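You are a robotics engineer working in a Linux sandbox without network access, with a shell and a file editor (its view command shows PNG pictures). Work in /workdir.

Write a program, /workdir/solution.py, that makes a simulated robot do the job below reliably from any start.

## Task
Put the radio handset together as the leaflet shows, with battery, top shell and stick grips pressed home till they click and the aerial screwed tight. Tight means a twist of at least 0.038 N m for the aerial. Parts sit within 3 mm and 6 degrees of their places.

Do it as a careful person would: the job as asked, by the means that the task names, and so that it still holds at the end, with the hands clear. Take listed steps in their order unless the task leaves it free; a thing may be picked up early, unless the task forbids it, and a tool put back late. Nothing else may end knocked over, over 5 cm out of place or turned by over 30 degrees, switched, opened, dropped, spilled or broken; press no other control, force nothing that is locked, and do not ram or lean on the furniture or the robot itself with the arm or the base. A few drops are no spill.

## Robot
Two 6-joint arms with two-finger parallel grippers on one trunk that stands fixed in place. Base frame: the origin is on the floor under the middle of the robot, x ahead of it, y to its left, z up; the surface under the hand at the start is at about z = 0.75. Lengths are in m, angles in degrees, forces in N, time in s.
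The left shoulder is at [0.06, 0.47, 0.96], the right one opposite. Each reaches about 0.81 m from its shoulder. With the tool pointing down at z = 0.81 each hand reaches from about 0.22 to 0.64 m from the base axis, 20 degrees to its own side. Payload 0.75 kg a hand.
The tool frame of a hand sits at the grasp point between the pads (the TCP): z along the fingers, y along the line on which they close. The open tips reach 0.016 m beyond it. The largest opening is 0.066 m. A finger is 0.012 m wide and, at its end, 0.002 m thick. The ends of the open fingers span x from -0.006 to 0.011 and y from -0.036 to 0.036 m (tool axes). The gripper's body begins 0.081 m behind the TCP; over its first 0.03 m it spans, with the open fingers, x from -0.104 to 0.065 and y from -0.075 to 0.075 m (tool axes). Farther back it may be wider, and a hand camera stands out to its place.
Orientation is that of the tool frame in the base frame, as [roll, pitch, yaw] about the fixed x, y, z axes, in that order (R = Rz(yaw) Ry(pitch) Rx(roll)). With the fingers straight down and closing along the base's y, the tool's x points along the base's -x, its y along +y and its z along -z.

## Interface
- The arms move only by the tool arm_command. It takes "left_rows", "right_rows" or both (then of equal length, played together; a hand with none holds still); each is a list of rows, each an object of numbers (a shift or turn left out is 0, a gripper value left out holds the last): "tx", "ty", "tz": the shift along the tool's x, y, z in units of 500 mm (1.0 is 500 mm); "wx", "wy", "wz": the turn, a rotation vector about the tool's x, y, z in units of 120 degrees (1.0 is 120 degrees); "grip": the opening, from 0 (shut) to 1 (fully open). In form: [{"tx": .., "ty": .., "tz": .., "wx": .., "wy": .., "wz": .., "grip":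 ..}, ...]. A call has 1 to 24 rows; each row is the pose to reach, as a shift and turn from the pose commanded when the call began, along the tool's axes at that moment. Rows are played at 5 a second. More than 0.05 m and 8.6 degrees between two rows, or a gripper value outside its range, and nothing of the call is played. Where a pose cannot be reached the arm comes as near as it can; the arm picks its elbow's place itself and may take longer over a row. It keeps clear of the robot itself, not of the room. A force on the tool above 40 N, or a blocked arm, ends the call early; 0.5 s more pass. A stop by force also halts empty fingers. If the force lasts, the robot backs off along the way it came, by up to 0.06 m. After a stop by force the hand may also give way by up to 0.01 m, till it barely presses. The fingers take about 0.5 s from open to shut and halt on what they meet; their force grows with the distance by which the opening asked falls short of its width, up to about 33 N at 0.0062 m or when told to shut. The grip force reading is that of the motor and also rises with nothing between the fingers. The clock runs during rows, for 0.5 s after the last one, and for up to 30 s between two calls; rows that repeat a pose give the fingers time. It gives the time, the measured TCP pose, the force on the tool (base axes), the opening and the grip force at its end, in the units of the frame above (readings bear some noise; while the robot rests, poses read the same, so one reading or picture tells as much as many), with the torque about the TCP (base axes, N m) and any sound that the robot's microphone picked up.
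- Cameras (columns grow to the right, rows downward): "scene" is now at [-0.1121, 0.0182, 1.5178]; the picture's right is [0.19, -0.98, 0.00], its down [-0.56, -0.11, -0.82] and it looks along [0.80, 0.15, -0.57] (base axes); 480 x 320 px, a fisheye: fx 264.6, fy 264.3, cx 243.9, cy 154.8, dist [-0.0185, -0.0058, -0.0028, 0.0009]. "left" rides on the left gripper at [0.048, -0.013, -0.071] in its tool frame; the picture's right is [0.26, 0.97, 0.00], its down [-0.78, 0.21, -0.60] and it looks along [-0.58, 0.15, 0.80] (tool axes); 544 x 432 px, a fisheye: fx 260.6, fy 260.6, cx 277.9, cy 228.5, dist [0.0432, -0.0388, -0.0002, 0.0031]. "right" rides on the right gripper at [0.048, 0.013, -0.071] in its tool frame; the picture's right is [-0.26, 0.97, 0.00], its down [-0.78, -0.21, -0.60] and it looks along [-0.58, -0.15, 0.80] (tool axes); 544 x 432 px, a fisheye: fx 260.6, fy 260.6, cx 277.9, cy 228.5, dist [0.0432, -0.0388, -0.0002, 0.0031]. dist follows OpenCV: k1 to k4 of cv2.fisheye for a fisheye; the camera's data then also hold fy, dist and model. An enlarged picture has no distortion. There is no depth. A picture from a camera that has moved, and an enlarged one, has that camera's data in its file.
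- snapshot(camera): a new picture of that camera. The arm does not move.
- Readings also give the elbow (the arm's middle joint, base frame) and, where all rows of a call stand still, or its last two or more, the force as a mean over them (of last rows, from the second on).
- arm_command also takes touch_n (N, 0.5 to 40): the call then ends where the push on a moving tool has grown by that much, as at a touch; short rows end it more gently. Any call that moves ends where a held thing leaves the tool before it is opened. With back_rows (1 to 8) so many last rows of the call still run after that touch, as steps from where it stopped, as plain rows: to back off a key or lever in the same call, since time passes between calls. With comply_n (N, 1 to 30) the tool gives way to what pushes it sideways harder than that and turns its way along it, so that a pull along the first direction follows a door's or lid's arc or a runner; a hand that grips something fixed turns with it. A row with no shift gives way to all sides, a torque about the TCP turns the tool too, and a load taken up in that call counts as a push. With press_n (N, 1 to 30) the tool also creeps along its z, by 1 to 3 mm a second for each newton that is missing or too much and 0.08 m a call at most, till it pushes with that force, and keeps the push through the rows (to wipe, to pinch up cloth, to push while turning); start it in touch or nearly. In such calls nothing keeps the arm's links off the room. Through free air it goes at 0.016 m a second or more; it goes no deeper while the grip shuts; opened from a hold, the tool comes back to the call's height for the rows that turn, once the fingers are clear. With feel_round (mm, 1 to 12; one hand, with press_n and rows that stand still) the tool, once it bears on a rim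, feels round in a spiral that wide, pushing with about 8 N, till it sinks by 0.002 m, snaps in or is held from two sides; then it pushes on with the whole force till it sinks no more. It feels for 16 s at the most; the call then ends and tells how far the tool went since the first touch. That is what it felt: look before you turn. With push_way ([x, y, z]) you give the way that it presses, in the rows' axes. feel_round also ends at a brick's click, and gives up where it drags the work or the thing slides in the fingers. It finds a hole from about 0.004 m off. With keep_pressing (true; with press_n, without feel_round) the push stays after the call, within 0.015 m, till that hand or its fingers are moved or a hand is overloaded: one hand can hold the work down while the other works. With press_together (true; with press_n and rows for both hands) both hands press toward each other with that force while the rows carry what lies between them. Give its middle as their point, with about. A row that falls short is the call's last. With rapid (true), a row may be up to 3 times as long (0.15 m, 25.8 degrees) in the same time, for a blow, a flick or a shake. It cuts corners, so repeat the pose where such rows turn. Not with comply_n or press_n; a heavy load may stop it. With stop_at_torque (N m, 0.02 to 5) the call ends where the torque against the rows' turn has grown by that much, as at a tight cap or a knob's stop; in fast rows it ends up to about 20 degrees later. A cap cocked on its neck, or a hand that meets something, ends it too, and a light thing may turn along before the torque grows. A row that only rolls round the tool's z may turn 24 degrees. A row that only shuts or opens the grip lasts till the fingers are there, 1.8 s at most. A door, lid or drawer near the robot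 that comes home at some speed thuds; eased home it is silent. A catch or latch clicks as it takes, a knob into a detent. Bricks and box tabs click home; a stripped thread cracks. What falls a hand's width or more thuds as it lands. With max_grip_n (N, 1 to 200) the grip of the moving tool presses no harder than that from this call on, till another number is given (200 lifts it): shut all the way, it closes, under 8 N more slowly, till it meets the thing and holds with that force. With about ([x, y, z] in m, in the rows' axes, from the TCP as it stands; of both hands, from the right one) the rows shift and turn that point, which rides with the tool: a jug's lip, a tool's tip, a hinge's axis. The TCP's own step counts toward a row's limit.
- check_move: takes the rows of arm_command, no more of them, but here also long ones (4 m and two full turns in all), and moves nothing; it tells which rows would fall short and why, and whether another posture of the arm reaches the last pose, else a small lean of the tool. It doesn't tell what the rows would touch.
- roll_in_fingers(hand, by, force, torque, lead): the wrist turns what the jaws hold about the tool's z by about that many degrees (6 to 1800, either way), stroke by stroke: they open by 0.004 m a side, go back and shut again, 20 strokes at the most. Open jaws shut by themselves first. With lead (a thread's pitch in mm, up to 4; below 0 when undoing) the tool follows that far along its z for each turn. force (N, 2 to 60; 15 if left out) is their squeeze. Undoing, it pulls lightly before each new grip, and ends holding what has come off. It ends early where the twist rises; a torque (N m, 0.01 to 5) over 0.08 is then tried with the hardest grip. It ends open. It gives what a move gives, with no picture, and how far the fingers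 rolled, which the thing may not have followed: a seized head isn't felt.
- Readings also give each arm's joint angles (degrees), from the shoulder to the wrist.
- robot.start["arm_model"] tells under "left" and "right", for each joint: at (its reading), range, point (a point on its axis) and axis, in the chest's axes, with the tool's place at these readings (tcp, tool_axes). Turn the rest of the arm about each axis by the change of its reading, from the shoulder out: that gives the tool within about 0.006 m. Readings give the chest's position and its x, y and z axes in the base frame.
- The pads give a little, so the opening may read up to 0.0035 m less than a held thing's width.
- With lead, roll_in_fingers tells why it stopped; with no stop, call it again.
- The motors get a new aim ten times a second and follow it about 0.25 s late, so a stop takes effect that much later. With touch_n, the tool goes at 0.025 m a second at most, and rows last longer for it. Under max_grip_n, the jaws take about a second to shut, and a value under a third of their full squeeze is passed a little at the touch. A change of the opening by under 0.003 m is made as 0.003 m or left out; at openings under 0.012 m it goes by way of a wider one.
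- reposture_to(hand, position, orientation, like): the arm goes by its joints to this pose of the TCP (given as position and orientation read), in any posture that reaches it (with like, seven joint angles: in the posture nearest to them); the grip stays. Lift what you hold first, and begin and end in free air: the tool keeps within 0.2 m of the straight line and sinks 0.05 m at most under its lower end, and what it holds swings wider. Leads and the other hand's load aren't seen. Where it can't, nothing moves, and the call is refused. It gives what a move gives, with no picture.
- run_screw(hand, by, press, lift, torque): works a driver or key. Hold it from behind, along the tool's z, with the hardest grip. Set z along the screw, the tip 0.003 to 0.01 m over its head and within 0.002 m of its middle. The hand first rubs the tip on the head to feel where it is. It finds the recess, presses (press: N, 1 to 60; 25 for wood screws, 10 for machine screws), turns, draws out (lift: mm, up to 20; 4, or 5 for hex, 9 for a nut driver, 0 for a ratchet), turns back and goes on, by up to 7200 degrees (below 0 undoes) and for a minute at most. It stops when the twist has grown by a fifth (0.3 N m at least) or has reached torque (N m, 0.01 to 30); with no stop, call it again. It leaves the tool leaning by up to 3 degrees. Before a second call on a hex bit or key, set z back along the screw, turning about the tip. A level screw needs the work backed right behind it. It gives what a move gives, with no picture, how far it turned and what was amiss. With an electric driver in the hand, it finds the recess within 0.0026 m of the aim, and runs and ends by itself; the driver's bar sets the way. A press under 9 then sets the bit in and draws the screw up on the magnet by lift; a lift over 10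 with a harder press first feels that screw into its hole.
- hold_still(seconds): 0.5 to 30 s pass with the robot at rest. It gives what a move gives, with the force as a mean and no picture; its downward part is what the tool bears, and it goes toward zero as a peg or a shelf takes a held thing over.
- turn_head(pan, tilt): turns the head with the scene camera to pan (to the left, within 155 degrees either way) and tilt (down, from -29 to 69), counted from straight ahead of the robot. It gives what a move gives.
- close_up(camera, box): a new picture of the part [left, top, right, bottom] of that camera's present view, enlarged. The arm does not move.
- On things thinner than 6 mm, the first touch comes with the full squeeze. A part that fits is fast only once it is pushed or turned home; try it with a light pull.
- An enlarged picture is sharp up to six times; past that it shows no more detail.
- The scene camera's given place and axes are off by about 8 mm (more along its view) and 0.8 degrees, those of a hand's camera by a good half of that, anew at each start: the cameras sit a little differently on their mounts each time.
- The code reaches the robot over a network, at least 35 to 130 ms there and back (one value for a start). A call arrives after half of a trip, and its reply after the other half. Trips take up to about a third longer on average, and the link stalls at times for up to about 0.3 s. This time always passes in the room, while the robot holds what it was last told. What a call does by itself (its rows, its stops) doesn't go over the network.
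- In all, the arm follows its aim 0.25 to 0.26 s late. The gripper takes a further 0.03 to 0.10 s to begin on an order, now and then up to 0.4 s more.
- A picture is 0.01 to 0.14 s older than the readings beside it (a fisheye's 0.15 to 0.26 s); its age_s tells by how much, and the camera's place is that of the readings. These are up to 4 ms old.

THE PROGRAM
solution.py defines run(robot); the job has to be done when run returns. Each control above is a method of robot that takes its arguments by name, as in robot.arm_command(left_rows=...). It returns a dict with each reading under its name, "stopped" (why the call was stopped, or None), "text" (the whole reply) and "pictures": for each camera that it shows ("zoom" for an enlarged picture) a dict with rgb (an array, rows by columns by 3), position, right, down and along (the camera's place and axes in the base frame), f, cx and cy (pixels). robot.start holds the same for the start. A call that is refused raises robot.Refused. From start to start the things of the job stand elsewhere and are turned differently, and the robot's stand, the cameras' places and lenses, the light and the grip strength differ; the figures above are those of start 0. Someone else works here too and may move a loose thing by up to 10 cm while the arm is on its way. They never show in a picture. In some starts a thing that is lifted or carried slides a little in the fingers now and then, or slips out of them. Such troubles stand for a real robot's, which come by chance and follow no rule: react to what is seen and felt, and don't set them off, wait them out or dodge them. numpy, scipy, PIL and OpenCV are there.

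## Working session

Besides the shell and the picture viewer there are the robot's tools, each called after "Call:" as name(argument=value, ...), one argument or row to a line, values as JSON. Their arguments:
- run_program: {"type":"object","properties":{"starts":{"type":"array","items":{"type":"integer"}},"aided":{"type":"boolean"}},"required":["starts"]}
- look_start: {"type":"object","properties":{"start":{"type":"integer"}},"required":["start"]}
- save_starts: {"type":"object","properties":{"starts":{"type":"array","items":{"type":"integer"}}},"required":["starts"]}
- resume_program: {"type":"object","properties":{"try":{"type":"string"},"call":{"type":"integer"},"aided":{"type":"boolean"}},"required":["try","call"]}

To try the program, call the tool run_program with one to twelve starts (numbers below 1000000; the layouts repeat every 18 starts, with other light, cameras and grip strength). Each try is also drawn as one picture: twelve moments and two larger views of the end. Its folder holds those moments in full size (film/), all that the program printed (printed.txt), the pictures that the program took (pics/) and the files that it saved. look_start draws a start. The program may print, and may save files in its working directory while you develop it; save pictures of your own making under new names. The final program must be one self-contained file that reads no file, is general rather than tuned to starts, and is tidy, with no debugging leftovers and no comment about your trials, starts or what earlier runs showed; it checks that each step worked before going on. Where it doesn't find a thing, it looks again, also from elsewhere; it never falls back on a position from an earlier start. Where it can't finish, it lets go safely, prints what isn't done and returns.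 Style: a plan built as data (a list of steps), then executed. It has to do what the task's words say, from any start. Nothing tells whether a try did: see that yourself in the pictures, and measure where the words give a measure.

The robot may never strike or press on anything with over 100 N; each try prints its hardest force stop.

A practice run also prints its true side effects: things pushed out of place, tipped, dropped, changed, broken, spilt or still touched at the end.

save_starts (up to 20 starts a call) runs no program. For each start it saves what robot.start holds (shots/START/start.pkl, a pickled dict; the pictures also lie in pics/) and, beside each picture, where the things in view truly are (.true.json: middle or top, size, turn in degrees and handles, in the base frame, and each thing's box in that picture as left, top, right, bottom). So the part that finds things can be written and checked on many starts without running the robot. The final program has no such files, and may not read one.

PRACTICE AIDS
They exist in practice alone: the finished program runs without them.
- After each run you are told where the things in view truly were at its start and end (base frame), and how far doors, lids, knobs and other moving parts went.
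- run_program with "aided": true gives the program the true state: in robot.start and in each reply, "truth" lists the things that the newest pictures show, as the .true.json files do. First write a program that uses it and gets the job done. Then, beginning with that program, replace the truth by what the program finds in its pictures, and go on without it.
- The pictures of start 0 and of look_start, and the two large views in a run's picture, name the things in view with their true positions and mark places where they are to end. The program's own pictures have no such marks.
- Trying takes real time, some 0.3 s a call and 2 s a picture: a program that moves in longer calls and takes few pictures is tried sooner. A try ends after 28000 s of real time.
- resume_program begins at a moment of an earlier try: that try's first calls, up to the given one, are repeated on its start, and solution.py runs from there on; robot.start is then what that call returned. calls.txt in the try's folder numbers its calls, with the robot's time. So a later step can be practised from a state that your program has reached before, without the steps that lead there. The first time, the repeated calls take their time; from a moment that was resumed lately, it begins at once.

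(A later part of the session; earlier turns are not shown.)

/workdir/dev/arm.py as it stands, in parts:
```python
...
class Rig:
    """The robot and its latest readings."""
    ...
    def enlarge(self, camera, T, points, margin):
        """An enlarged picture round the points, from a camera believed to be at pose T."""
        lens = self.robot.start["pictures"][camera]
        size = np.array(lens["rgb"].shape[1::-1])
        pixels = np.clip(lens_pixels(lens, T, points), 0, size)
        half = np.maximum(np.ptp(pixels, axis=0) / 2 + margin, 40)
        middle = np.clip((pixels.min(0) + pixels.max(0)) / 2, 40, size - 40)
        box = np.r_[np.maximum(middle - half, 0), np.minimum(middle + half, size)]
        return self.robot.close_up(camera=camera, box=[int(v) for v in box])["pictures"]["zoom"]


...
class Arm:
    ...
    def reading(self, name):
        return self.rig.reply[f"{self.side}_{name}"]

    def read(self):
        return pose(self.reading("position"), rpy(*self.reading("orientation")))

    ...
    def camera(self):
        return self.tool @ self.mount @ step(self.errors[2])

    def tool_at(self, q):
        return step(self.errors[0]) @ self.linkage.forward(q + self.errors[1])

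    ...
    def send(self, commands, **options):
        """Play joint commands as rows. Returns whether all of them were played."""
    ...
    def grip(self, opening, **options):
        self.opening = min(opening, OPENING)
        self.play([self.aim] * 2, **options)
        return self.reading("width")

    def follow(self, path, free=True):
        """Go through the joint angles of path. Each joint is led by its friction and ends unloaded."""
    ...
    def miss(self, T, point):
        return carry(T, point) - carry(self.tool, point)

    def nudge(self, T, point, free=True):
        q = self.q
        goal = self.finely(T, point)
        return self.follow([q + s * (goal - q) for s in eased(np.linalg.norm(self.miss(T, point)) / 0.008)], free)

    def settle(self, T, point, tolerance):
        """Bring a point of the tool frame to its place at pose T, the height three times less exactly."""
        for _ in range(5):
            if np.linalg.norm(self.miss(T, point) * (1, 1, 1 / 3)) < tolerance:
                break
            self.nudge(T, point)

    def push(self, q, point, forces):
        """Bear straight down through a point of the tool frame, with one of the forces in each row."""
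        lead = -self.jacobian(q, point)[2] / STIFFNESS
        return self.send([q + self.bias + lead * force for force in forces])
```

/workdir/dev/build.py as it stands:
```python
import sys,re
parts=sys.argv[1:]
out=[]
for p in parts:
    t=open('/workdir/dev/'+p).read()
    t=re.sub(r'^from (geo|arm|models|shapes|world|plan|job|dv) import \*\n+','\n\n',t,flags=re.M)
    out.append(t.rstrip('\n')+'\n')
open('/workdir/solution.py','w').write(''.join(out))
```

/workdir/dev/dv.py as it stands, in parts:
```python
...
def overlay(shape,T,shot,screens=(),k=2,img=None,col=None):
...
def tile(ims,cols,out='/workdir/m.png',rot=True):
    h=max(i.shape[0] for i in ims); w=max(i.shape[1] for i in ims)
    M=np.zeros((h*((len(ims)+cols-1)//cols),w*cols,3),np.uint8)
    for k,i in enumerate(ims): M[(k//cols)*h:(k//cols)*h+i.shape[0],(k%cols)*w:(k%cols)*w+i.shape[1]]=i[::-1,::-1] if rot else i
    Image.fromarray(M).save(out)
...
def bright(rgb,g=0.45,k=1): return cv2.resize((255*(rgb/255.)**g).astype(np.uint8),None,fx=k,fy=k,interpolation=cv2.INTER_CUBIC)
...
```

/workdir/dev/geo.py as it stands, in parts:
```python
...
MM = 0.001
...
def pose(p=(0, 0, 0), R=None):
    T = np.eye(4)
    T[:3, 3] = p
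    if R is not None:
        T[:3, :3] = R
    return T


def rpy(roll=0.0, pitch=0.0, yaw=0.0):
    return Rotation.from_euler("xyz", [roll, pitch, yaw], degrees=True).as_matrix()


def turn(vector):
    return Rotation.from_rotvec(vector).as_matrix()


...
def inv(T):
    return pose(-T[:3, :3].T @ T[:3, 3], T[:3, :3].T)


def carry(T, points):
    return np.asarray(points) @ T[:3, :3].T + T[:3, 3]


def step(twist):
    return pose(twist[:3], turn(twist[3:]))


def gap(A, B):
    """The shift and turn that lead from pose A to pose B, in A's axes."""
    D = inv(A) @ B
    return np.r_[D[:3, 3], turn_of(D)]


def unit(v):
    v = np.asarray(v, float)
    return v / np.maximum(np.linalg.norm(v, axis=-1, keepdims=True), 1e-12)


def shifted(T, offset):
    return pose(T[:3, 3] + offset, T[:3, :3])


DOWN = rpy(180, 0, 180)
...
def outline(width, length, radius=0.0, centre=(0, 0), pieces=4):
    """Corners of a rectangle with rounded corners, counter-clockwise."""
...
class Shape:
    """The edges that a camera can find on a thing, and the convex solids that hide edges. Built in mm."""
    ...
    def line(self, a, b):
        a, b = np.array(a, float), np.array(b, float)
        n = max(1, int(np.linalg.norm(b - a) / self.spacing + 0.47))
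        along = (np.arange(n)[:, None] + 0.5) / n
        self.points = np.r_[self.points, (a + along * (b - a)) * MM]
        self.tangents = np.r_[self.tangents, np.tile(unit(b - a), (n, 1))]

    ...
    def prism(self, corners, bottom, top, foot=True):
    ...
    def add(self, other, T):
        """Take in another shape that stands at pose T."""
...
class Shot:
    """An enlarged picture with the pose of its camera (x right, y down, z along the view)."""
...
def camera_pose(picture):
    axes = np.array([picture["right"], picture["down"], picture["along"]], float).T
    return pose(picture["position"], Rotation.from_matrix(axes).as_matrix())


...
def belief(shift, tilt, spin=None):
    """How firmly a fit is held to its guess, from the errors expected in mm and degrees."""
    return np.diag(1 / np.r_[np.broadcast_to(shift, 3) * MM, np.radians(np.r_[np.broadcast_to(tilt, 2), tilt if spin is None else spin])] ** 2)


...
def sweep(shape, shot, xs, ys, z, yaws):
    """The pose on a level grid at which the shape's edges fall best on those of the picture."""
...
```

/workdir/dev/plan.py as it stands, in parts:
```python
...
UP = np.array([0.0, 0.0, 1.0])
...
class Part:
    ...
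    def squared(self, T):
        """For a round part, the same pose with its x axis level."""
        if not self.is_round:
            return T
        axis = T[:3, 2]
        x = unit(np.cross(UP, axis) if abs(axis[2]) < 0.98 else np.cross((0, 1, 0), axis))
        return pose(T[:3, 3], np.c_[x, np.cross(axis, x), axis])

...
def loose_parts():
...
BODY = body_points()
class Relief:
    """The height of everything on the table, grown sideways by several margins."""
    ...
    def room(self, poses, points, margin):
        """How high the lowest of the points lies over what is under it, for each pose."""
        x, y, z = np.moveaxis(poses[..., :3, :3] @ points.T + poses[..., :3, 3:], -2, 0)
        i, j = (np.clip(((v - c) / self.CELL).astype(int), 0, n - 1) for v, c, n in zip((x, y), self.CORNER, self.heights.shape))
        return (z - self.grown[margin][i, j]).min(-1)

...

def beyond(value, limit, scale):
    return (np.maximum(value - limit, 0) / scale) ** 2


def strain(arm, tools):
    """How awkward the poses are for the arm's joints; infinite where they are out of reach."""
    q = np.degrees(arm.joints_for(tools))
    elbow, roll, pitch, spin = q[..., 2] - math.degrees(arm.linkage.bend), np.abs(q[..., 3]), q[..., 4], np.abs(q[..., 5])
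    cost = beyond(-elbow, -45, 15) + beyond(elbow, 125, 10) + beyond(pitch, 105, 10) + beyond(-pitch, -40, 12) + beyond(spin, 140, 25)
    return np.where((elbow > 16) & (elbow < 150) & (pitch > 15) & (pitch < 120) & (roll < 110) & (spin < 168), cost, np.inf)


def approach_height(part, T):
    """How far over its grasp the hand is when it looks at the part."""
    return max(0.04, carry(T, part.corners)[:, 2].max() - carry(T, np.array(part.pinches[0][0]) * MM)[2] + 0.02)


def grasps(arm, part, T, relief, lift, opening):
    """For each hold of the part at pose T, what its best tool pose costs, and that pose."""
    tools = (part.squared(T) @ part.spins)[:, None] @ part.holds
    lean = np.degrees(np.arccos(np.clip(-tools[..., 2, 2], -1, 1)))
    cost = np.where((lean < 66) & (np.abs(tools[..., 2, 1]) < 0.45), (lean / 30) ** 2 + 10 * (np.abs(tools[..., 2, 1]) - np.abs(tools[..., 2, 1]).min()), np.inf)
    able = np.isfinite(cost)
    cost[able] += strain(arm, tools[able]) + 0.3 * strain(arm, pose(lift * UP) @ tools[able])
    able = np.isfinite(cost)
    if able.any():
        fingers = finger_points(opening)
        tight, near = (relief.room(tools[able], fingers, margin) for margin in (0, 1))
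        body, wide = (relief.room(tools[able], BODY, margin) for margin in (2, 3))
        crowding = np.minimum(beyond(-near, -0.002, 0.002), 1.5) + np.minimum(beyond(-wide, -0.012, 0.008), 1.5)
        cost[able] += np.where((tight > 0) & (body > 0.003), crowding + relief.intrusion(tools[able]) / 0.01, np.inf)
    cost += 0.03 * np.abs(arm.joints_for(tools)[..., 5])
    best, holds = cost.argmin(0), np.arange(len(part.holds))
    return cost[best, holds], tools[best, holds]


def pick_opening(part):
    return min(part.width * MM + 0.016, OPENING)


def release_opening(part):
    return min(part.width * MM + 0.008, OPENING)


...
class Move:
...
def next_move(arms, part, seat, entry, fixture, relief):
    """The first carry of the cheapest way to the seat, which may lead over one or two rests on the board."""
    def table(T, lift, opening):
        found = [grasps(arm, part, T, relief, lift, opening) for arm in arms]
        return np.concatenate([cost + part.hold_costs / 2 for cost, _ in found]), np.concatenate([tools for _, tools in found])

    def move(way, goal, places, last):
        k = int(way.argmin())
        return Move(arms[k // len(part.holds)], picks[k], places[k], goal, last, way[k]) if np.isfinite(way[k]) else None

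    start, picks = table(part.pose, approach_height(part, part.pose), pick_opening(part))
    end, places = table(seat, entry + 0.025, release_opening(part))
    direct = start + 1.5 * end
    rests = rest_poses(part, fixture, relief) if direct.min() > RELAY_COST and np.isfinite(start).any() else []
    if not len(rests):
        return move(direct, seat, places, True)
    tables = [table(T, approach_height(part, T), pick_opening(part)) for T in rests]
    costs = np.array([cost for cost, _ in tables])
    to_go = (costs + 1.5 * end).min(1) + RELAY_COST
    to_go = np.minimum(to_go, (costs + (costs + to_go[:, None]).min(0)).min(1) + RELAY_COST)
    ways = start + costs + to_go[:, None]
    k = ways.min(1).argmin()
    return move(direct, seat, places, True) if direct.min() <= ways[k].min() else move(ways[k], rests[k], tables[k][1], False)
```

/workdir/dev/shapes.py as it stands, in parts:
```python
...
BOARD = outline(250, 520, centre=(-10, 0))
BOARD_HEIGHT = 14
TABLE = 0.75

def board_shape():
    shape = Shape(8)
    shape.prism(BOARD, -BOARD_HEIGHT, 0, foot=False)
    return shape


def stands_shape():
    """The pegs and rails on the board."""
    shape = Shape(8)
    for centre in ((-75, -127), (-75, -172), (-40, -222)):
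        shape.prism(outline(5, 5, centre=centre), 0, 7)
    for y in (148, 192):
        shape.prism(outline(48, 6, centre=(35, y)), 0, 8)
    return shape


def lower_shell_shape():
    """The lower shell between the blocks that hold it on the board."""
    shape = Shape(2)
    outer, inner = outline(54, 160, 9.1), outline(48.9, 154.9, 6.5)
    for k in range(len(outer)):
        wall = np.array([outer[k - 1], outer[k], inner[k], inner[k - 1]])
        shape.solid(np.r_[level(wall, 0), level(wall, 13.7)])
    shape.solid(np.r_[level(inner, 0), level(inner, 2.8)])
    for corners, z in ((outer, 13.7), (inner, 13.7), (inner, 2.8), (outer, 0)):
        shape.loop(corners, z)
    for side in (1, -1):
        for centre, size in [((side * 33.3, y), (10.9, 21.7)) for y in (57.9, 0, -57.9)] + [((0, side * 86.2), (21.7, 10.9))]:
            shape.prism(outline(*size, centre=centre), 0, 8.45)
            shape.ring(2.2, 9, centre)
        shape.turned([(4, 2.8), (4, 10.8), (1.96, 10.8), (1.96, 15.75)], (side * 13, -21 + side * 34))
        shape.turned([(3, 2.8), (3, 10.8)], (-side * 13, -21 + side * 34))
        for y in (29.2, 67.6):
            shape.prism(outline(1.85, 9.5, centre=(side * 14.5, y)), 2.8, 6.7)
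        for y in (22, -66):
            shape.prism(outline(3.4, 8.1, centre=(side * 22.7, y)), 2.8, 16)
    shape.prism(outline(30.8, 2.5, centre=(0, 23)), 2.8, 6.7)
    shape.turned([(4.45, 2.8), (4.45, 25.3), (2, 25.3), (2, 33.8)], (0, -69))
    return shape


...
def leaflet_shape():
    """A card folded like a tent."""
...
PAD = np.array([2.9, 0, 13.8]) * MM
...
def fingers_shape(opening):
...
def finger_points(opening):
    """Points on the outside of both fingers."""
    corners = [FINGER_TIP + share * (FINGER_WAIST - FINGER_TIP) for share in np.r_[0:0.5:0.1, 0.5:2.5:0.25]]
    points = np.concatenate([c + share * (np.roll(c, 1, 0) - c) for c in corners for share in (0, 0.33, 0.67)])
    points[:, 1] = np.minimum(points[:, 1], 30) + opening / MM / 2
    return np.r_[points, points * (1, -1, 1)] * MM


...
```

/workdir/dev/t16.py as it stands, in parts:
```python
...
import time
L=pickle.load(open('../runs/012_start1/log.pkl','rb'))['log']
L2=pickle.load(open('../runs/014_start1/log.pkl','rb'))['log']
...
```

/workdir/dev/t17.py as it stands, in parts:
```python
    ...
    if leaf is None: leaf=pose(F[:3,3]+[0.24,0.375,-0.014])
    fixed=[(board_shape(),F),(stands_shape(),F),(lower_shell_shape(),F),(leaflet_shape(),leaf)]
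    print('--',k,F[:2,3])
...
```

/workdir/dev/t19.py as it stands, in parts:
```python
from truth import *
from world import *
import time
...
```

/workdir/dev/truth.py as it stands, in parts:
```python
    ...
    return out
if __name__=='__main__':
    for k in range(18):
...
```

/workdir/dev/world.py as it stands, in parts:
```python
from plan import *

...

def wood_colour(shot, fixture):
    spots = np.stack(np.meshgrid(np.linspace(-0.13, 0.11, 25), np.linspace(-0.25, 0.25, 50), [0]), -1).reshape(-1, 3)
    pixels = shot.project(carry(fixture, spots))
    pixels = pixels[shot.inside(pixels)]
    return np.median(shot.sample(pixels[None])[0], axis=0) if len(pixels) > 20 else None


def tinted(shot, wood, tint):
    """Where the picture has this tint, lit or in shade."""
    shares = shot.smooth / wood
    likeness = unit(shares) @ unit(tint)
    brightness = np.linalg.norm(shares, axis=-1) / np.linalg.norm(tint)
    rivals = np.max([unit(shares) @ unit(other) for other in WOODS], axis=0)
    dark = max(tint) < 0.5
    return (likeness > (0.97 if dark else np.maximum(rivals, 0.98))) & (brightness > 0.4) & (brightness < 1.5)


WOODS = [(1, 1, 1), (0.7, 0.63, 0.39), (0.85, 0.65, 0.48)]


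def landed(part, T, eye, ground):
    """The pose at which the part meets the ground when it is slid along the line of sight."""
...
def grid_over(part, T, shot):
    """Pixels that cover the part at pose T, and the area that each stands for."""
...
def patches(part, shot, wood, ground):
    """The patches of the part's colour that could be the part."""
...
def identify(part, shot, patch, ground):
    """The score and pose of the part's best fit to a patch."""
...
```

View /workdir/m.png

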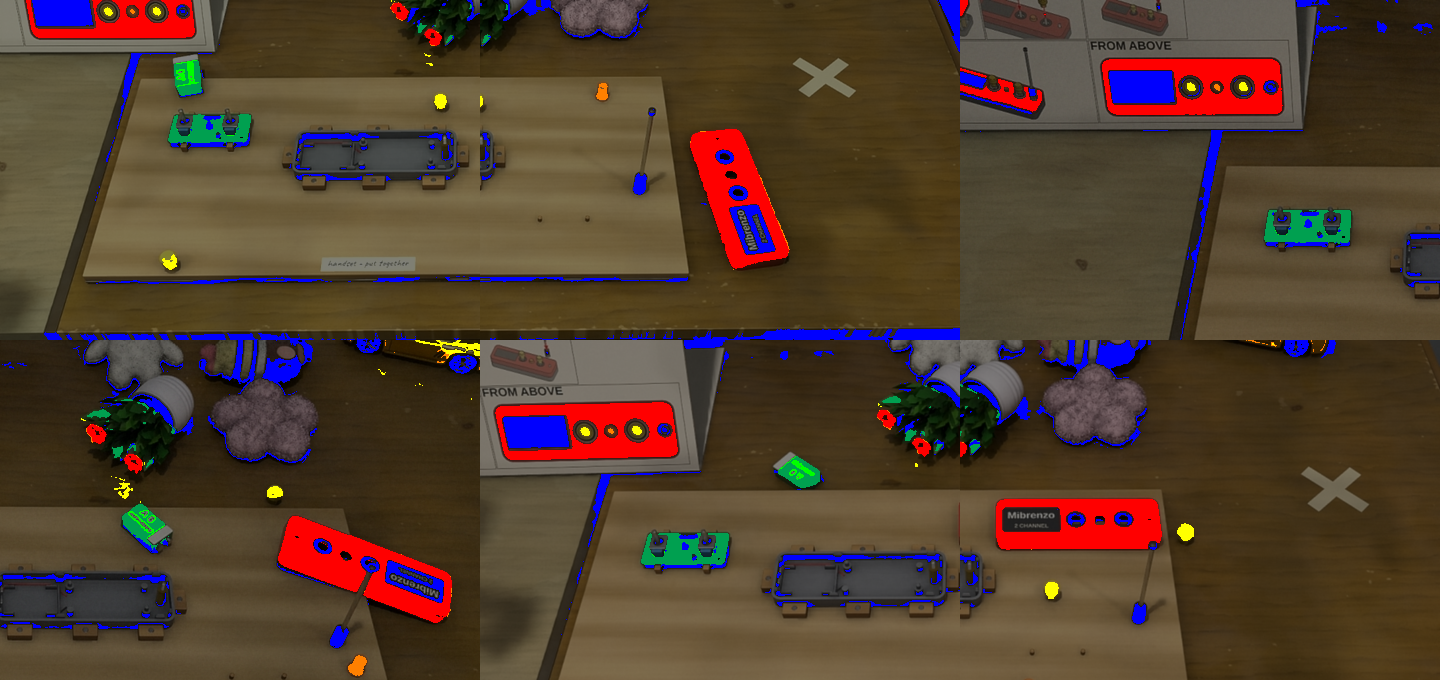

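```bash
cd /workdir/dev && python3 - <<'E'
s=open('shapes.py').read()
a=s.index('def board_shape'); b=s.index('def lower_shell_shape')
s=s[:a]+'''def board_shape():
    """The board with its two rails."""
    shape = Shape(8)
    shape.prism(BOARD, -BOARD_HEIGHT, 0, foot=False)
    for y in (148, 192):
        shape.prism(outline(48, 6, centre=(35, y)), 0, 8)
    return shape


def pegs_shape():
    shape = Shape(8)
    for centre in ((-75, -127), (-75, -172), (-40, -222)):
        shape.prism(outline(5, 5, centre=centre), 0, 7)
    return shape


'''+s[b:]
open('shapes.py','w').write(s)
w=open('world.py').read()
w=w.replace('(brightness > 0.4) & (brightness < 1.5)','(brightness > 0.27) & (brightness < 1.5)')
w=w.replace('''

WOODS = [(1, 1, 1), (0.7, 0.63, 0.39), (0.85, 0.65, 0.48)]
''','').replace('def wood_colour','WOODS = [(1, 1, 1), (0.7, 0.63, 0.39), (0.85, 0.65, 0.48)]\n\n\ndef wood_colour')
w+='''

def block(xs, ys, zs):
    return np.array([(x, y, z) for x in xs for y in ys for z in zs])


class Bench:
    """What is where on the table. The lower shell, as the head camera finds it, fixes the frame for both arms."""

    def __init__(self, rig):
        self.rig, self.parts, self.seated = rig, loose_parts(), []
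        self.board, self.pegs, self.handset, self.leaflet = board_shape(), pegs_shape(), lower_shell_shape(), []
        self.head = self.fixture = self.wood = None
        self.correction = np.eye(4)

    def look(self, points, margin=0):
        picture = self.rig.enlarge("scene", self.head, points, margin)
        return Shot(picture, self.correction @ camera_pose(picture))

    def halves(self, fixture):
        return [self.look(carry(fixture, block((-0.2, 0.2), ys, (0,)))) for ys in ((-0.07, 0.36), (-0.42, 0.02))]

    def find_fixture(self, pan, tilt):
        """Find the board and the leaflet with the head turned this way."""
        self.rig.call("turn_head", pan=pan, tilt=tilt)
        self.head, self.correction = camera_pose(self.rig.call("snapshot", camera="scene")["pictures"]["scene"]), np.eye(4)
        wide, height = self.look(block((0.2, 0.75), (-0.5, 0.7), (TABLE, 1.0))), TABLE + BOARD_HEIGHT * MM
        T = sweep(self.board, wide, np.arange(0.27, 0.6, 0.006), np.arange(-0.25, 0.25, 0.006), height, range(-30, 31, 3))
        T = locate(self.board, T, [wide], stiffness=belief(12, 1, 3))[0]
        T, share, _ = locate(Shape().add(self.board, np.eye(4)).add(self.handset, np.eye(4)), T, self.halves(T), stiffness=belief(12, 1, 3))
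        if share < 0.5:
            return False
        eye = wide.T[:3, 3]
        upright = pose(eye, turn(np.cross(T[:3, 2], UP))) @ pose(-eye)
        self.correction = pose((height - (upright @ T)[2, 3]) * UP) @ upright
        self.fixture, wide.T = self.correction @ T, self.correction @ wide.T
        shape = leaflet_shape()
        xs, ys = self.fixture[0, 3] + np.arange(0.18, 0.36, 0.006), self.fixture[1, 3] + np.arange(0.2, 0.55, 0.006)
        self.leaflet = [(shape, sweep(shape, wide, xs, ys, TABLE, range(-16, 17, 2)))]
        return True

    def ground(self):
        return Relief([(self.board, self.fixture), (self.handset, self.fixture)], self.fixture)

    def loose(self):
        return [part for part in self.parts.values() if part not in self.seated]

    def relief(self, without=None):
        things = [(shape, self.fixture) for shape in (self.board, self.pegs, self.handset)] + self.leaflet
        return Relief(things + [(p.shape, p.pose) for p in self.loose() if p is not without and p.pose is not None], self.fixture)

    def wood_in(self, shot):
        wood = wood_colour(shot, self.fixture)
        self.wood = self.wood if wood is None else wood
        return self.wood

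    def shows(self, part, T, shot):
        """The share of the part at pose T that has its colour in the picture."""
        pixels, _ = grid_over(part, T, shot)
        return tinted(shot, self.wood_in(shot), part.tint)[pixels[:, 1], pixels[:, 0]].mean() if len(pixels) > 10 else 0.0

    def sightings(self, part, shots, ground):
        """Scores and poses of what may be the part, best first, leaving out what is known to be another part."""
        others = [carry(p.pose, p.centre) for p in self.parts.values() if p is not part and p.pose is not None]
        found = [identify(part, shot, patch, ground) for shot in shots for patch in patches(part, shot, self.wood_in(shot), ground)]
        found = [(score, T) for score, T in found if score > 0.15 and all(np.linalg.norm(carry(T, part.centre) - p) > 0.009 for p in others)]
        return sorted(found, key=lambda f: -f[0])

    def find(self, part, shots, look):
        """Find the part in the pictures and confirm it in a closer one."""
        ground, part.pose = self.ground(), None
        for _, rough in self.sightings(part, shots, ground)[:3]:
            for score, T in self.sightings(part, [look(carry(rough, part.corners), 5)], ground):
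                if score > 0.4 and np.linalg.norm(carry(T, part.centre) - carry(rough, part.centre)) < 0.04:
                    part.pose = part.squared(T)
                    return True
        return False

    def survey(self, wanted):
        """Find the wanted part, and every other loose part that is not where it was last seen."""
        shots = self.halves(self.fixture)
        for part in self.loose():
            if part is wanted or part.pose is None or max(self.shows(part, part.pose, shot) for shot in shots) < 0.4:
                part.pose = None
        for part in sorted(self.loose(), key=lambda p: (p is wanted, -p.area)):
            if part.pose is None:
                self.find(part, shots, self.look)
        return wanted.pose is not None

    def seat(self, part, place):
        part.pose = self.fixture @ place
        self.handset.add(part.shape, place)
        self.seated.append(part)
'''
open('world.py','w').write(w)
p=open('plan.py').read()
p=p.replace('''def beyond(''','''def within_reach(arm, T):
    """The pose, drawn in level toward the shoulder if the arm cannot stretch so far."""
    wrist, most = arm.linkage.wrist(inv(step(arm.errors[0])) @ T), 0.98 * (arm.linkage.upper + arm.linkage.fore)
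    excess = np.linalg.norm(wrist[:2]) - math.sqrt(most ** 2 - wrist[2] ** 2)
    return shifted(T, -max(excess, 0) * unit(wrist * (1, 1, 0)))


def route(arm, goal, relief, points, lowest):
    """Joint angles for a way up, across and down to the goal, as low as leaves the points of the tool frame room."""
    start, ways = arm.tool, []
    for height in np.arange(max(min(start[2, 3], goal[2, 3]), lowest), 1.07, 0.02):
        for back in (0, 0.05, 0.1):
            up, over = (within_reach(arm, shifted(T, (-back, 0, max(height - T[2, 3], 0)))) for T in (start, goal))
            rise = arm.line(up)
            cross = arm.line(over, start=rise[-1])
            path = rise + cross + arm.line(goal, start=cross[-1])
            wide, tight = (np.array([arm.tool_at(q) for q in part]) for part in (rise[-1:] + cross, path))
            ways.append((min(relief.room(wide, points, 3).min() - 0.015, relief.room(tight, points, 1).min()), path))
            if ways[-1][0] > 0:
                return path
    return max(ways, key=lambda way: way[0])[1]


def beyond(''',1)
p=p.replace('def grasps(arm, part, T, relief, lift, opening):','def grasps(arm, part, T, relief, lift, opening, guided=False):')
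p=p.replace('crowding = np.minimum(beyond(-near, -0.002, 0.002), 1.5) +','crowding = (not guided) * np.minimum(beyond(-near, -0.002, 0.002), 1.5) +')
p=p.replace('''    def table(T, lift, opening):
        found = [grasps(arm, part, T, relief, lift, opening) for arm in arms]''','''    def table(T, lift, opening, guided=False):
        found = [grasps(arm, part, T, relief, lift, opening, guided) for arm in arms]''')
p=p.replace('table(seat, entry + 0.025, release_opening(part))','table(seat, entry + 0.025, release_opening(part), True)')
open('plan.py','w').write(p)
t=open('truth.py').read().replace('from plan import *','from world import *'); open('truth.py','w').write(t)
t=open('t17.py').read().replace('stands_shape','pegs_shape'); open('t17.py','w').write(t)
a=open('arm.py').read()
a=a.replace('''        half = np.maximum(np.ptp(pixels, axis=0) / 2 + margin, 40)
        middle = np.clip((pixels.min(0) + pixels.max(0)) / 2, 40, size - 40)''','''        half = np.maximum(np.ptp(pixels, axis=0) / 2 + margin, 35)
        middle = np.clip((pixels.min(0) + pixels.max(0)) / 2, 35, size - 35)''')
open('arm.py','w').write(a)
E
cat > job.py <<'E'
from world import *


# ---------------------------------------------------------------- handling

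class Failure(Exception):
    """A move did not work and has to be begun anew."""


def raised(T, height):
    return shifted(T, height * UP)


class Hand:
    """An arm at work on the bench."""

    def __init__(self, arm, bench):
        self.arm, self.bench = arm, bench
        self.rest = pose((0.27, 0.44 if arm.side == "left" else -0.44, 1.05), DOWN)
        self.part = self.held = None

    def travel(self, goal, lowest=0.0):
        arm = self.arm
        points = np.r_[BODY, finger_points(arm.opening), carry(self.held, self.part.cloud) if self.part else np.zeros((0, 3))]
        if not arm.follow(route(arm, goal, self.bench.relief(self.part), points, lowest)):
            raise Failure("the arm was stopped on its way")

    def go(self, goal, pace=0.5):
        if not self.arm.follow(self.arm.line(goal, pace)):
            raise Failure("the arm was stopped on its way")

    def park(self):
        if np.linalg.norm(gap(self.arm.tool, self.rest)[:3]) > 0.05:
            self.travel(self.rest, 0.95)

    def screens(self):
        """What the hand hides from its own camera."""
        tool = self.arm.tool
        return [(fingers_shape(self.arm.reading("width") + 0.001), tool, 0.001)] + ([(self.part.shape, tool @ self.held, 0.001)] if self.part else [])

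    def viewpoint(self, target, distance, spin):
        """The easiest pose for the arm from which its camera has the target in view, with the wrist turned by spin."""
        arm = self.arm
        away = np.cross(unit((target - arm.linkage.shoulder) * (1, 1, 0)), UP)
        eye, sight = arm.mount[:3, 3], arm.mount[:3, :3] @ unit((0, -0.35, 1))
        heading = math.degrees(math.atan2(away[0], -away[1]))
        turns = [turn(away * math.radians(lean)) @ rpy(yaw=heading + spin) @ DOWN for lean in range(0, 50, 5)]
        tools = np.array([pose(target - R @ (eye + distance * sight), R) for R in turns])
        return tools[(strain(arm, tools) + 0.1 * np.arange(len(tools))).argmin()]

    def calibrate(self):
        """Find where the camera sits from the fingers, and the errors of the arm's readings from views of the handset."""
        arm, bench = self.arm, self.bench
        arm.opening = 0.03
        for spin, distance in ((0, 0.24), (75, 0.2), (-75, 0.2), (0, 0.18)):
            self.travel(self.viewpoint(carry(bench.fixture, (0, 0, 0.01)), distance, spin), 0.93)
            if not arm.sightings:
                self.find_fingers()
            shot = arm.look(carry(bench.fixture, block((-0.06, 0.06), (-0.11, 0.11), (0,))), 20)
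            seen, share, _ = locate(bench.handset, bench.fixture, [shot], self.screens(), 0.035, (-5, -2.5, 0, 2.5, 5), (0.94, 1, 1.06), belief(20, 4))
            if share > 0.4:
                arm.calibrate(seen, bench.fixture)
        if len(arm.sightings) < 2:
            raise Failure("the hand's camera does not find the handset")

    def find_fingers(self):
        arm = self.arm
        fingers, tool = fingers_shape(arm.reading("width")), arm.tool
        shot = arm.look(carry(tool, fingers.points), 25)
        seen, share, _ = locate(fingers, tool, [shot], reach=0.012, stiffness=belief(5, 0.4))
        if share > 0.4:
            arm.mount = inv(seen) @ shot.T

    def sight(self, part, guess, reach):
        """Where the hand's camera sees a part that lies near the guess."""
        shot = self.arm.look(carry(guess, part.corners), 12 + 2000 * reach)
        rolls = (0,) if part.is_round and abs(guess[2, 2]) > 0.9 else (-6, 0, 6)
        seen, share, _ = locate(part.shape, guess, [shot], self.screens(), reach, rolls, (0.94, 1, 1.06), belief((15, 15, 6), part.rocks, 10))
        if share < 0.45 or self.bench.shows(part, seen, shot) < 0.4:
            raise Failure(f"the {part.name} is not where it was")
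        return seen

    def pick(self, part, move):
        arm = self.arm
        hold, height = inv(part.pose) @ move.pick, approach_height(part, part.pose)
        arm.opening = pick_opening(part)
        self.travel(raised(move.pick, height), 0.93)
        seen = self.sight(part, part.pose, 0.02)
        self.go(raised(seen @ hold, height - 0.018))
        seen = self.sight(part, seen, 0.005)
        self.go(seen @ hold, 0.25)
        arm.settle(seen @ hold, PAD, 0.0008)
        width = arm.grip(0)
        if not -0.005 < width - part.width * MM < 0.002:
            raise Failure(f"the fingers did not close on the {part.name}")
        self.part, self.held = part, inv(arm.tool) @ seen
        self.go(raised(arm.tool, height), 0.3)

    def watch(self, target, reach):
        """From one picture, where the held part is in the fingers and where the handset is."""
        arm, part, bench = self.arm, self.part, self.bench
        tool = arm.tool
        shot = arm.look(np.r_[carry(tool @ self.held, part.corners), carry(target, block((-0.04, 0.04), (-0.045, 0.045), (0,)))], 10)
        seen, share, _ = locate(part.shape, tool @ self.held, [shot], self.screens()[:1], 0.004, stiffness=belief((1, 2, 2), 3))
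        if share < 0.35:
            raise Failure(f"the {part.name} is no longer in the fingers")
        self.held = inv(tool) @ seen
        return locate(bench.handset, self.fixture, [shot], self.screens(), reach, stiffness=belief(5, 1.5))[0]

    def tool_for(self, goal):
        """The tool's pose that brings the held part to the goal; a round part keeps its turn about its axis."""
        if self.part.is_round:
            now = self.arm.tool @ self.held
            goal = pose(goal[:3, 3], turn(np.cross(now[:3, 2], goal[:3, 2])) @ now[:3, :3])
        return goal @ inv(self.held)

    def insert(self, step, move):
        arm, seat, entry = self.arm, pose(np.array(step.seat) * MM), step.entry * MM
        self.fixture = self.bench.fixture
        self.travel(raised(move.place, entry + 0.02))
        self.fixture = self.watch(self.fixture @ seat, 0.012)
        self.go(raised(self.tool_for(self.fixture @ seat), entry + 0.008), 0.3)
        self.fixture = self.watch(self.fixture @ seat, 0.004)
        self.go(raised(self.tool_for(self.fixture @ seat), entry + 0.004), 0.3)
        for _ in range(6):
            self.fixture = self.watch(self.fixture @ seat, 0.003)
            goal, point = self.tool_for(self.fixture @ seat), self.held[:3, 3]
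            arm.settle(raised(goal, entry + 0.002), point, 0.0004)
            for height in np.linspace(entry - 0.002, 0, 3):
                arm.nudge(raised(goal, height), point, False)
                if arm.miss(raised(goal, height), point)[2] < -0.002:
                    break
            self.fixture = self.watch(self.fixture @ seat, 0.003)
            if (inv(self.fixture @ seat) @ arm.tool @ self.held)[2, 3] < entry - 0.0015:
                return
            arm.nudge(raised(goal, entry + 0.003), point, False)
        raise Failure(f"the {self.part.name} does not go into its place")

    def release(self, height):
        arm = self.arm
        arm.grip(release_opening(self.part))
        self.part = self.held = None
        self.go(raised(arm.tool, height), 0.3)


# ---------------------------------------------------------------- the job

@dataclass
class Step:
    part: str
    seat: tuple             # where the middle of its underside belongs, in mm in the lower shell's axes
    entry: float            # how far over the seat it first meets the handset
    fix: str


PLAN = [
    Step("battery", (0, 48.5, 2.8), 4.5, "click"),
    Step("circuit board", (0, -21, 10.8), 5.2, "lay"),
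    Step("lamp button", (0, -21, 14.9), 6.2, "lay"),
    Step("top shell", (0, 0, 13.7), 9.3, "click"),
    Step("first stick grip", (0, 2, 30), 10, "click"),
    Step("second stick grip", (0, -44, 30), 10, "click"),
    Step("aerial", (0, -69, 27.3), 7.3, "screw"),
]
E
cat > dbg.py <<'E'
import pickle,time,sys
np.set_printoptions(precision=1,suppress=True,linewidth=200)
FITS=[]; OUT=open('log.txt','w'); RIG=[None]
def say(*a): print('%6.1f'%(RIG[0].reply['time'] if RIG[0] else 0),*a,file=OUT,flush=True)
def g6(A,B): return gap(A,B)*([1e3]*3+[57.3]*3)
_locate=locate
def locate(shape,T,shots,screens=(),*a,**k):
    r=_locate(shape,T,shots,screens,*a,**k); who=sys._getframe(1).f_code.co_name
    s=shots[0]; FITS.append(dict(who=who,shape=pickle.dumps(shape),guess=T,fit=r[0],share=r[1],screens=list(screens),rgb=cv2.imencode('.png',s.rgb)[1],f=s.f,cx=s.centre[0],cy=s.centre[1],T=s.T.copy(),time=RIG[0].reply['time']))
    say('  fit',len(FITS)-1,who,'%.2f'%r[1],g6(T,r[0])); return r
_call=Rig.call
def call(self,name,**k):
    RIG[0]=self; r=_call(self,name,**k)
    extra=[l for l in r['text'].split('\n') if any(w in l.lower() for w in('sound','click','thud','crack','stop','short','heard','roll'))]
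    if extra: say('  TEXT',name,' / '.join(extra)[:400])
    return r
Rig.call=call
def wrap(cls,name,f):
    old=getattr(cls,name)
    def new(self,*a,**k):
        r=old(self,*a,**k); f(self,r,*a,**k); return r
    setattr(cls,name,new)
wrap(Arm,'nudge',lambda s,r,T,p,*a:say('    nudge miss',s.miss(T,p)*1e3,'F',np.array(s.reading('wrist_force'))))
wrap(Arm,'grip',lambda s,r,o,**k:say('  grip %.1f -> %.1f  %.1f N'%(o*1e3,r*1e3,s.reading('grip_force'))))
wrap(Hand,'go',lambda s,r,T,*a:say('   go',g6(T,s.arm.tool)))
wrap(Hand,'travel',lambda s,r,T,*a:say('   travel',s.arm.side,T[:3,3]*1e3,g6(T,s.arm.tool)))
wrap(Hand,'watch',lambda s,r,T,*a:say('  part vs seat',g6(r@inv(s.fixture)@T,s.arm.tool@s.held),'in hand',s.held[:3,3]*1e3))
wrap(Bench,'find',lambda s,r,p,*a:say(' find',p.name,r and ((inv(s.fixture)@p.pose)[:3,3]*1e3,Rotation.from_matrix(p.pose[:3,:3]).as_euler('xyz',degrees=True))))
def dump(**k): pickle.dump(dict(fits=FITS,**k),open('log.pkl','wb'))
E
cat > x2.py <<'E'
def run(robot):
    rig=Rig(robot); RIG[0]=rig; bench=Bench(rig); hands={a:Hand(a,bench) for a in rig.arms}
    try:
        for h in hands.values(): h.arm.follow(h.arm.line(h.rest))
        assert bench.find_fixture(0,52); say('fixture',bench.fixture[:3,3]*1e3,'leaflet',g6(bench.fixture,bench.leaflet[0][1]))
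        for st in PLAN[:6]:
            part=bench.parts[st.part]; seat=pose(np.array(st.seat)*MM); say('=====',st.part)
            assert bench.survey(part)
            move=next_move(rig.arms,part,bench.fixture@seat,st.entry*MM,bench.fixture,bench.relief(part))
            h=hands[move.arm]; a=h.arm; say('move',a.side,move.last,move.cost,'lean',np.degrees(np.arccos(-move.pick[2,2])),np.degrees(np.arccos(-move.place[2,2])))
            if not move.last: break
            if not a.sightings: h.calibrate(); say('errors',a.errors.ravel()*1e3)
            h.pick(part,move); h.insert(st,move)
            q=a.q; z0=a.tool[2,3]; c=rig.clicks
            for f in ((4,8,12,16,20,24,28,32) if st.fix=='click' else (4,8)):
                ok=a.push(q,h.held[:3,3],[f]*3); say('  push',f,ok,'dz %.1f'%((a.tool[2,3]-z0)*1e3),np.array(a.reading('wrist_force')),rig.clicks-c)
                if not ok: break
            a.send([a.q+a.bias]*2); h.fixture=h.watch(h.fixture@seat,0.003)
            h.release(0.04)
            shot=a.look(carry(h.fixture@seat,np.r_[part.corners,block((-0.04,0.04),(-0.045,0.045),(0,))]),10)
            T=locate(part.shape,h.fixture@seat,[shot],h.screens()+[(bench.handset,h.fixture,-0.0005)],0.004,stiffness=belief(3,3))[0]
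            Fx=locate(bench.handset,h.fixture,[shot],h.screens()+[(part.shape,T,0.001)],0.004,stiffness=belief(3,1.5))[0]
            say('RESULT',g6(Fx@seat,T))
            bench.seat(part,seat); h.park()
    except Failure as e: say('FAIL',e); print('FAIL',e)
    finally: dump()
E
cat > fits.py <<'E'
from dv import *
import __main__
__main__.Shape=Shape
class U(pickle.Unpickler):
    def find_class(self,m,n):
        return Shape if n=='Shape' else super().find_class(m,n)
import io,glob
def load(run): return U(open(glob.glob(f'/workdir/runs/{run}')[0]+'/log.pkl','rb')).load()
def parts_of(e):
    sh=Shot(dict(rgb=cv2.imdecode(e['rgb'],1),f=e['f'],cx=e['cx'],cy=e['cy']),e['T']); return U(io.BytesIO(e['shape'])).load(),sh
if __name__=='__main__':
    L=load(sys.argv[1])['fits']; ims=[]
    for a in sys.argv[2:]:
        im=None
        for i in a.split('+'):
            e=L[int(i)]; shape,sh=parts_of(e); im=overlay(shape,e['fit'],sh,e['screens'],k=1,img=im)
        if sh.rgb.shape[0]!=480: im=np.ascontiguousarray(im[::-1,::-1])
        cv2.putText(im,a+' '+e['who'],(3,14),0,0.5,(255,255,0)); ims.append(im)
    tile(ims,3,rot=False)
E
python3 build.py geo.py shapes.py arm.py plan.py world.py job.py dbg.py x2.py && python3 -c "import sys;sys.path.insert(0,'/workdir');import solution" && rm -f log.txt && python3 t17.py 0 2 5 6 | cut -c1-110
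```

```text
-- 0 [0.365 0.1  ]
  battery  l c 0.1 [  0° yaw -29 e 74]->[  0° yaw  90 e 86] 0.1s
  circuit  l c 0.1 [  0° yaw -90 e 95]->[  0° yaw -90 e 63] 0.1s
  lamp but l c 0.1 [  5° yaw -45 e 46]->[  5° yaw -45 e 75] 0.2s
  top shel l c 0.0 [  0° yaw -97 e 81]->[  0° yaw -90 e 73] 0.1s
  first st r c 1.8 [ 25° yaw 120 e 98]->[ 25° yaw  60 e 44] 0.2s
  second s l c 0.1 [  5° yaw -75 e 45]->[  5° yaw -60 e 68] 0.2s
  aerial   r c 0.3 [ 10° yaw  75 e 95]->[ 10° yaw  60 e 46] 0.2s
-- 2 [0.365 0.   ]
  battery  l c 0.0 [  0° yaw -86 e 55]->[  0° yaw -90 e 60] 0.1s
  circuit  l c 0.3 [  5° yaw  90 e 91]->[  5° yaw  90 e 54] 0.1s
  lamp but l c 0.2 [  5° yaw -15 e 43]->[  5° yaw -60 e 43] 0.1s
  top shel r c 0.4 [  6° yaw -87 e 78]->[  5° yaw  90 e 57] 0.1s
  first st r c 0.1 [  5° yaw  -0 e 56]->[  5° yaw  60 e 50] 0.2s
  second s r c 0.1 [  5° yaw  45 e 48]->[  5° yaw  60 e 65] 0.2s
  aerial   r c 0.0 [  0° yaw  45 e105]->[  0° yaw  60 e 64] 0.2s
-- 5 [0.365 0.1  ]
  battery  l c 0.5 [  5° yaw  45 e125]->[  5° yaw -90 e 81] 0.1s
  circuit  l c 0.1 [  0° yaw -90 e 95]->[  0° yaw -90 e 63] 0.1s
  lamp but l c 0.0 [  0° yaw -45 e 52]->[  0° yaw -45 e 69] 0.2s
  top shel l c 2.4 [ 15° yaw  90 e 35]->[ 15° yaw  90 e 95] 0.1s
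  first st l c 1.0 [ 15° yaw -60 e 47]->[ 15° yaw -75 e 88] 0.2s
  second s r c 3.6 [ 10° yaw  90 e111]->[ 10° yaw  60 e 36] 0.2s
  aerial   r c 0.3 [ 10° yaw  75 e 95]->[ 10° yaw  60 e 46] 0.1s
-- 6 [0.415 0.   ]
  battery  l c 0.0 [  0° yaw -52 e 80]->[  0° yaw -90 e 47] 0.1s
  circuit  l c 0.4 [ 10° yaw  90 e 82]->[ 10° yaw  90 e 47] 0.1s
  lamp but l c 0.6 [ 15° yaw -45 e 63]->[ 15° yaw -60 e 47] 0.1s
  top shel r c 1.8 [ 20° yaw -88 e 91]->[ 20° yaw -90 e 67] 0.1s
  first st l c 0.3 [ 10° yaw -90 e 94]->[ 10° yaw -60 e 46] 0.1s
  second s r c 0.3 [ 10° yaw -60 e104]->[ 10° yaw  45 e 60] 0.2s
  aerial   r c 0.0 [  0° yaw  45 e 96]->[  0° yaw  45 e 52] 0.1s
```

Call:
run_program(
  starts=[0,2],
)

```text
start 0: the program crashed; ended at 9 s after 5 calls; force stops 0; side effects: none; picture: runs/016_start0/film.png
truly, at the start (base frame, m): circuit board middle [0.4, 0.27, 0.786], turned -90.0 degrees; lamp button middle [0.435, 0.037, 0.773], turned -41.0 degrees; block battery middle [0.47, 0.216, 0.773], turned 151.0 degrees; top shell middle [0.279, 0.073, 0.771], turned -97.0 degrees; stick grip middle [0.365, -0.207, 0.759], turned -38.0 degrees; stick grip middle [0.25, -0.073, 0.773], turned 30.0 degrees; aerial middle [0.325, -0.122, 0.822], turned -90.0 degrees; lower shell middle [0.365, 0.1, 0.781], turned -90.0 degrees; handset job board middle [0.355, 0.1, 0.761], turned -90.0 degrees; plush flower middle [0.592, -0.099, 0.768]; artificial plant middle [0.583, 0.034, 0.781], turned -129.0 degrees; striped plush pig middle [0.684, -0.101, 0.776]; drive stick middle [0.712, -0.154, 0.787], turned to -0.0 degrees (shut 0.0, open 25.0); radio handset leaflet middle [0.638, 0.502, 0.883], turned -89.0 degrees
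truly, at the end (base frame, m): circuit board middle [0.4, 0.27, 0.786], turned -90.0 degrees; lamp button middle [0.435, 0.037, 0.773], turned -41.0 degrees; block battery middle [0.47, 0.216, 0.773], turned 151.0 degrees; top shell middle [0.279, 0.073, 0.771], turned -97.0 degrees; stick grip middle [0.365, -0.207, 0.759], turned -38.0 degrees; stick grip middle [0.25, -0.073, 0.773], turned 30.0 degrees; aerial middle [0.325, -0.122, 0.822], turned -90.0 degrees; radio handset leaflet middle [0.638, 0.502, 0.883], turned -89.0 degrees
truly, parts that move: drive stick turns from 0 (shut) to 25 (open) degrees: -0 at the start, -0 to -0 on the way, -0 at the end
Traceback (most recent call last):
  File "solution.py", line 1378, in run
    assert bench.find_fixture(0,52); say('fixture',bench.fixture[:3,3]*1e3,'leaflet',g6(bench.fixture,bench.leaflet[0][1]))
           ~~~~~~~~~~~~~~~~~~^^^^^^
  File "solution.py", line 1117, in find_fixture
    T = locate(self.board, T, [wide], stiffness=belief(12, 1, 3))[0]
        ~~~~~~^^^^^^^^^^^^^^^^^^^^^^^^^^^^^^^^^^^^^^^^^^^^^^^^^^^
  File "solution.py", line 1353, in locate
    s=shots[0]; FITS.append(dict(who=who,shape=pickle.dumps(shape),guess=T,fit=r[0],share=r[1],screens=list(screens),rgb=cv2.imencode('.png',s.rgb)[1],f=s.f,cx=s.centre[0],cy=s.centre[1],T=s.T.copy(),time=RIG[0].reply['time']))
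                                               ~~~~~~~~~~~~^^^^^^^
_pickle.PicklingError: Can't pickle <class '<run_path>.Shape'>: import of module '<run_path>' failed

start 2: the program crashed; ended at 9 s after 5 calls; force stops 0; side effects: none; picture: runs/016_start2/film.png
truly, at the start (base frame, m): circuit board middle [0.4, 0.17, 0.786], turned -90.0 degrees; lamp button middle [0.417, 0.019, 0.773], turned -4.0 degrees; block battery middle [0.438, 0.092, 0.773], turned -86.0 degrees; top shell middle [0.478, -0.252, 0.767], turned 93.0 degrees; stick grip middle [0.414, -0.056, 0.773], turned 177.0 degrees; stick grip middle [0.449, -0.055, 0.773], turned -173.0 degrees; aerial middle [0.325, -0.222, 0.822], turned -90.0 degrees; lower shell middle [0.365, 0.0, 0.781], turned -90.0 degrees; handset job board middle [0.355, 0.0, 0.761], turned -90.0 degrees; radio handset leaflet middle [0.602, 0.387, 0.883], turned -91.0 degrees; artificial plant middle [0.583, -0.066, 0.781], turned -129.0 degrees; plush flower middle [0.592, -0.199, 0.768]
truly, at the end (base frame, m): circuit board middle [0.4, 0.17, 0.786], turned -90.0 degrees; lamp button middle [0.417, 0.019, 0.773], turned -4.0 degrees; block battery middle [0.438, 0.092, 0.773], turned -86.0 degrees; top shell middle [0.478, -0.252, 0.767], turned 93.0 degrees; stick grip middle [0.414, -0.056, 0.773], turned 177.0 degrees; stick grip middle [0.449, -0.055, 0.773], turned -173.0 degrees; aerial middle [0.325, -0.222, 0.822], turned -90.0 degrees; radio handset leaflet middle [0.602, 0.387, 0.883], turned -91.0 degrees
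Traceback (most recent call last):
  File "solution.py", line 1378, in run
    assert bench.find_fixture(0,52); say('fixture',bench.fixture[:3,3]*1e3,'leaflet',g6(bench.fixture,bench.leaflet[0][1]))
           ~~~~~~~~~~~~~~~~~~^^^^^^
  File "solution.py", line 1117, in find_fixture
    T = locate(self.board, T, [wide], stiffness=belief(12, 1, 3))[0]
        ~~~~~~^^^^^^^^^^^^^^^^^^^^^^^^^^^^^^^^^^^^^^^^^^^^^^^^^^^
  File "solution.py", line 1353, in locate
    s=shots[0]; FITS.append(dict(who=who,shape=pickle.dumps(shape),guess=T,fit=r[0],share=r[1],screens=list(screens),rgb=cv2.imencode('.png',s.rgb)[1],f=s.f,cx=s.centre[0],cy=s.centre[1],T=s.T.copy(),time=RIG[0].reply['time']))
                                               ~~~~~~~~~~~~^^^^^^^
_pickle.PicklingError: Can't pickle <class '<run_path>.Shape'>: import of module '<run_path>' failed
```

```bash
cd /workdir/dev && python3 - <<'E'
d=open('dbg.py').read()
d=d.replace("shape=pickle.dumps(shape)","shape=pack(shape)").replace("screens=list(screens)","screens=[(pack(a),b,c) for a,b,c in screens]")
d=d.replace("_locate=locate","def pack(s): return {k:(list(v) if isinstance(v,list) else v) for k,v in vars(s).items()}\n_locate=locate")
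open('dbg.py','w').write(d)
open('fits.py','w').write('''from dv import *
import glob
def load(run): return pickle.load(open(glob.glob(f'/workdir/runs/{run}')[0]+'/log.pkl','rb'))
def unpack(d): s=Shape(); s.__dict__.update(d); return s
def parts_of(e):
    sh=Shot(dict(rgb=cv2.imdecode(e['rgb'],1),f=e['f'],cx=e['cx'],cy=e['cy']),e['T']); return unpack(e['shape']),sh,[(unpack(a),b,c) for a,b,c in e['screens']]
if __name__=='__main__':
    L=load(sys.argv[1])['fits']; ims=[]
    for a in sys.argv[2:]:
        im=None
        for i in a.rstrip('r').split('+'):
            e=L[int(i)]; shape,sh,scr=parts_of(e); im=bright(sh.rgb,0.7) if a.endswith('r') else overlay(shape,e['fit'],sh,scr,k=1,img=im)
        if sh.rgb.shape[0]!=480: im=np.ascontiguousarray(im[::-1,::-1])
        cv2.putText(im,a+' '+e['who'],(3,14),0,0.5,(255,255,0)); ims.append(im)
    tile(ims,min(3,len(ims)),rot=False)
''')
E
python3 build.py geo.py shapes.py arm.py plan.py world.py job.py dbg.py x2.py
```

```text
(no output)
```

Call:
run_program(
  starts=[0],
)

```text
start 0: the program crashed; ended at 9 s after 5 calls; force stops 0; side effects: none; picture: runs/017_start0/film.png
truly, at the start (base frame, m): circuit board middle [0.4, 0.27, 0.786], turned -90.0 degrees; lamp button middle [0.435, 0.037, 0.773], turned -41.0 degrees; block battery middle [0.47, 0.216, 0.773], turned 151.0 degrees; top shell middle [0.279, 0.073, 0.771], turned -97.0 degrees; stick grip middle [0.365, -0.207, 0.759], turned -38.0 degrees; stick grip middle [0.25, -0.073, 0.773], turned 30.0 degrees; aerial middle [0.325, -0.122, 0.822], turned -90.0 degrees; lower shell middle [0.365, 0.1, 0.781], turned -90.0 degrees; handset job board middle [0.355, 0.1, 0.761], turned -90.0 degrees; plush flower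 middle [0.592, -0.099, 0.768]; artificial plant middle [0.583, 0.034, 0.781], turned -129.0 degrees; striped plush pig middle [0.684, -0.101, 0.776]; drive stick middle [0.712, -0.154, 0.787], turned to -0.0 degrees (shut 0.0, open 25.0); radio handset leaflet middle [0.638, 0.502, 0.883], turned -89.0 degrees
truly, at the end (base frame, m): circuit board middle [0.4, 0.27, 0.786], turned -90.0 degrees; lamp button middle [0.435, 0.037, 0.773], turned -41.0 degrees; block battery middle [0.47, 0.216, 0.773], turned 151.0 degrees; top shell middle [0.279, 0.073, 0.771], turned -97.0 degrees; stick grip middle [0.365, -0.207, 0.759], turned -38.0 degrees; stick grip middle [0.25, -0.073, 0.773], turned 30.0 degrees; aerial middle [0.325, -0.122, 0.822], turned -90.0 degrees; radio handset leaflet middle [0.638, 0.502, 0.883], turned -89.0 degrees
truly, parts that move: drive stick turns from 0 (shut) to 25 (open) degrees: -0 at the start, -0 to -0 on the way, -0 at the end
Traceback (most recent call last):
  File "solution.py", line 1379, in run
    assert bench.find_fixture(0,52); say('fixture',bench.fixture[:3,3]*1e3,'leaflet',g6(bench.fixture,bench.leaflet[0][1]))
           ~~~~~~~~~~~~~~~~~~^^^^^^
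  File "solution.py", line 1117, in find_fixture
    T = locate(self.board, T, [wide], stiffness=belief(12, 1, 3))[0]
        ~~~~~~^^^^^^^^^^^^^^^^^^^^^^^^^^^^^^^^^^^^^^^^^^^^^^^^^^^
  File "solution.py", line 1354, in locate
    s=shots[0]; FITS.append(dict(who=who,shape=pack(shape),guess=T,fit=r[0],share=r[1],screens=[(pack(a),b,c) for a,b,c in screens],rgb=cv2.imencode('.png',s.rgb)[1],f=s.f,cx=s.centre[0],cy=s.centre[1],T=s.T.copy(),time=RIG[0].reply['time']))
                                                                                                                                                                                                                            ~~~~~~~~~~~~^^^^^^^^
KeyError: 'time'
```

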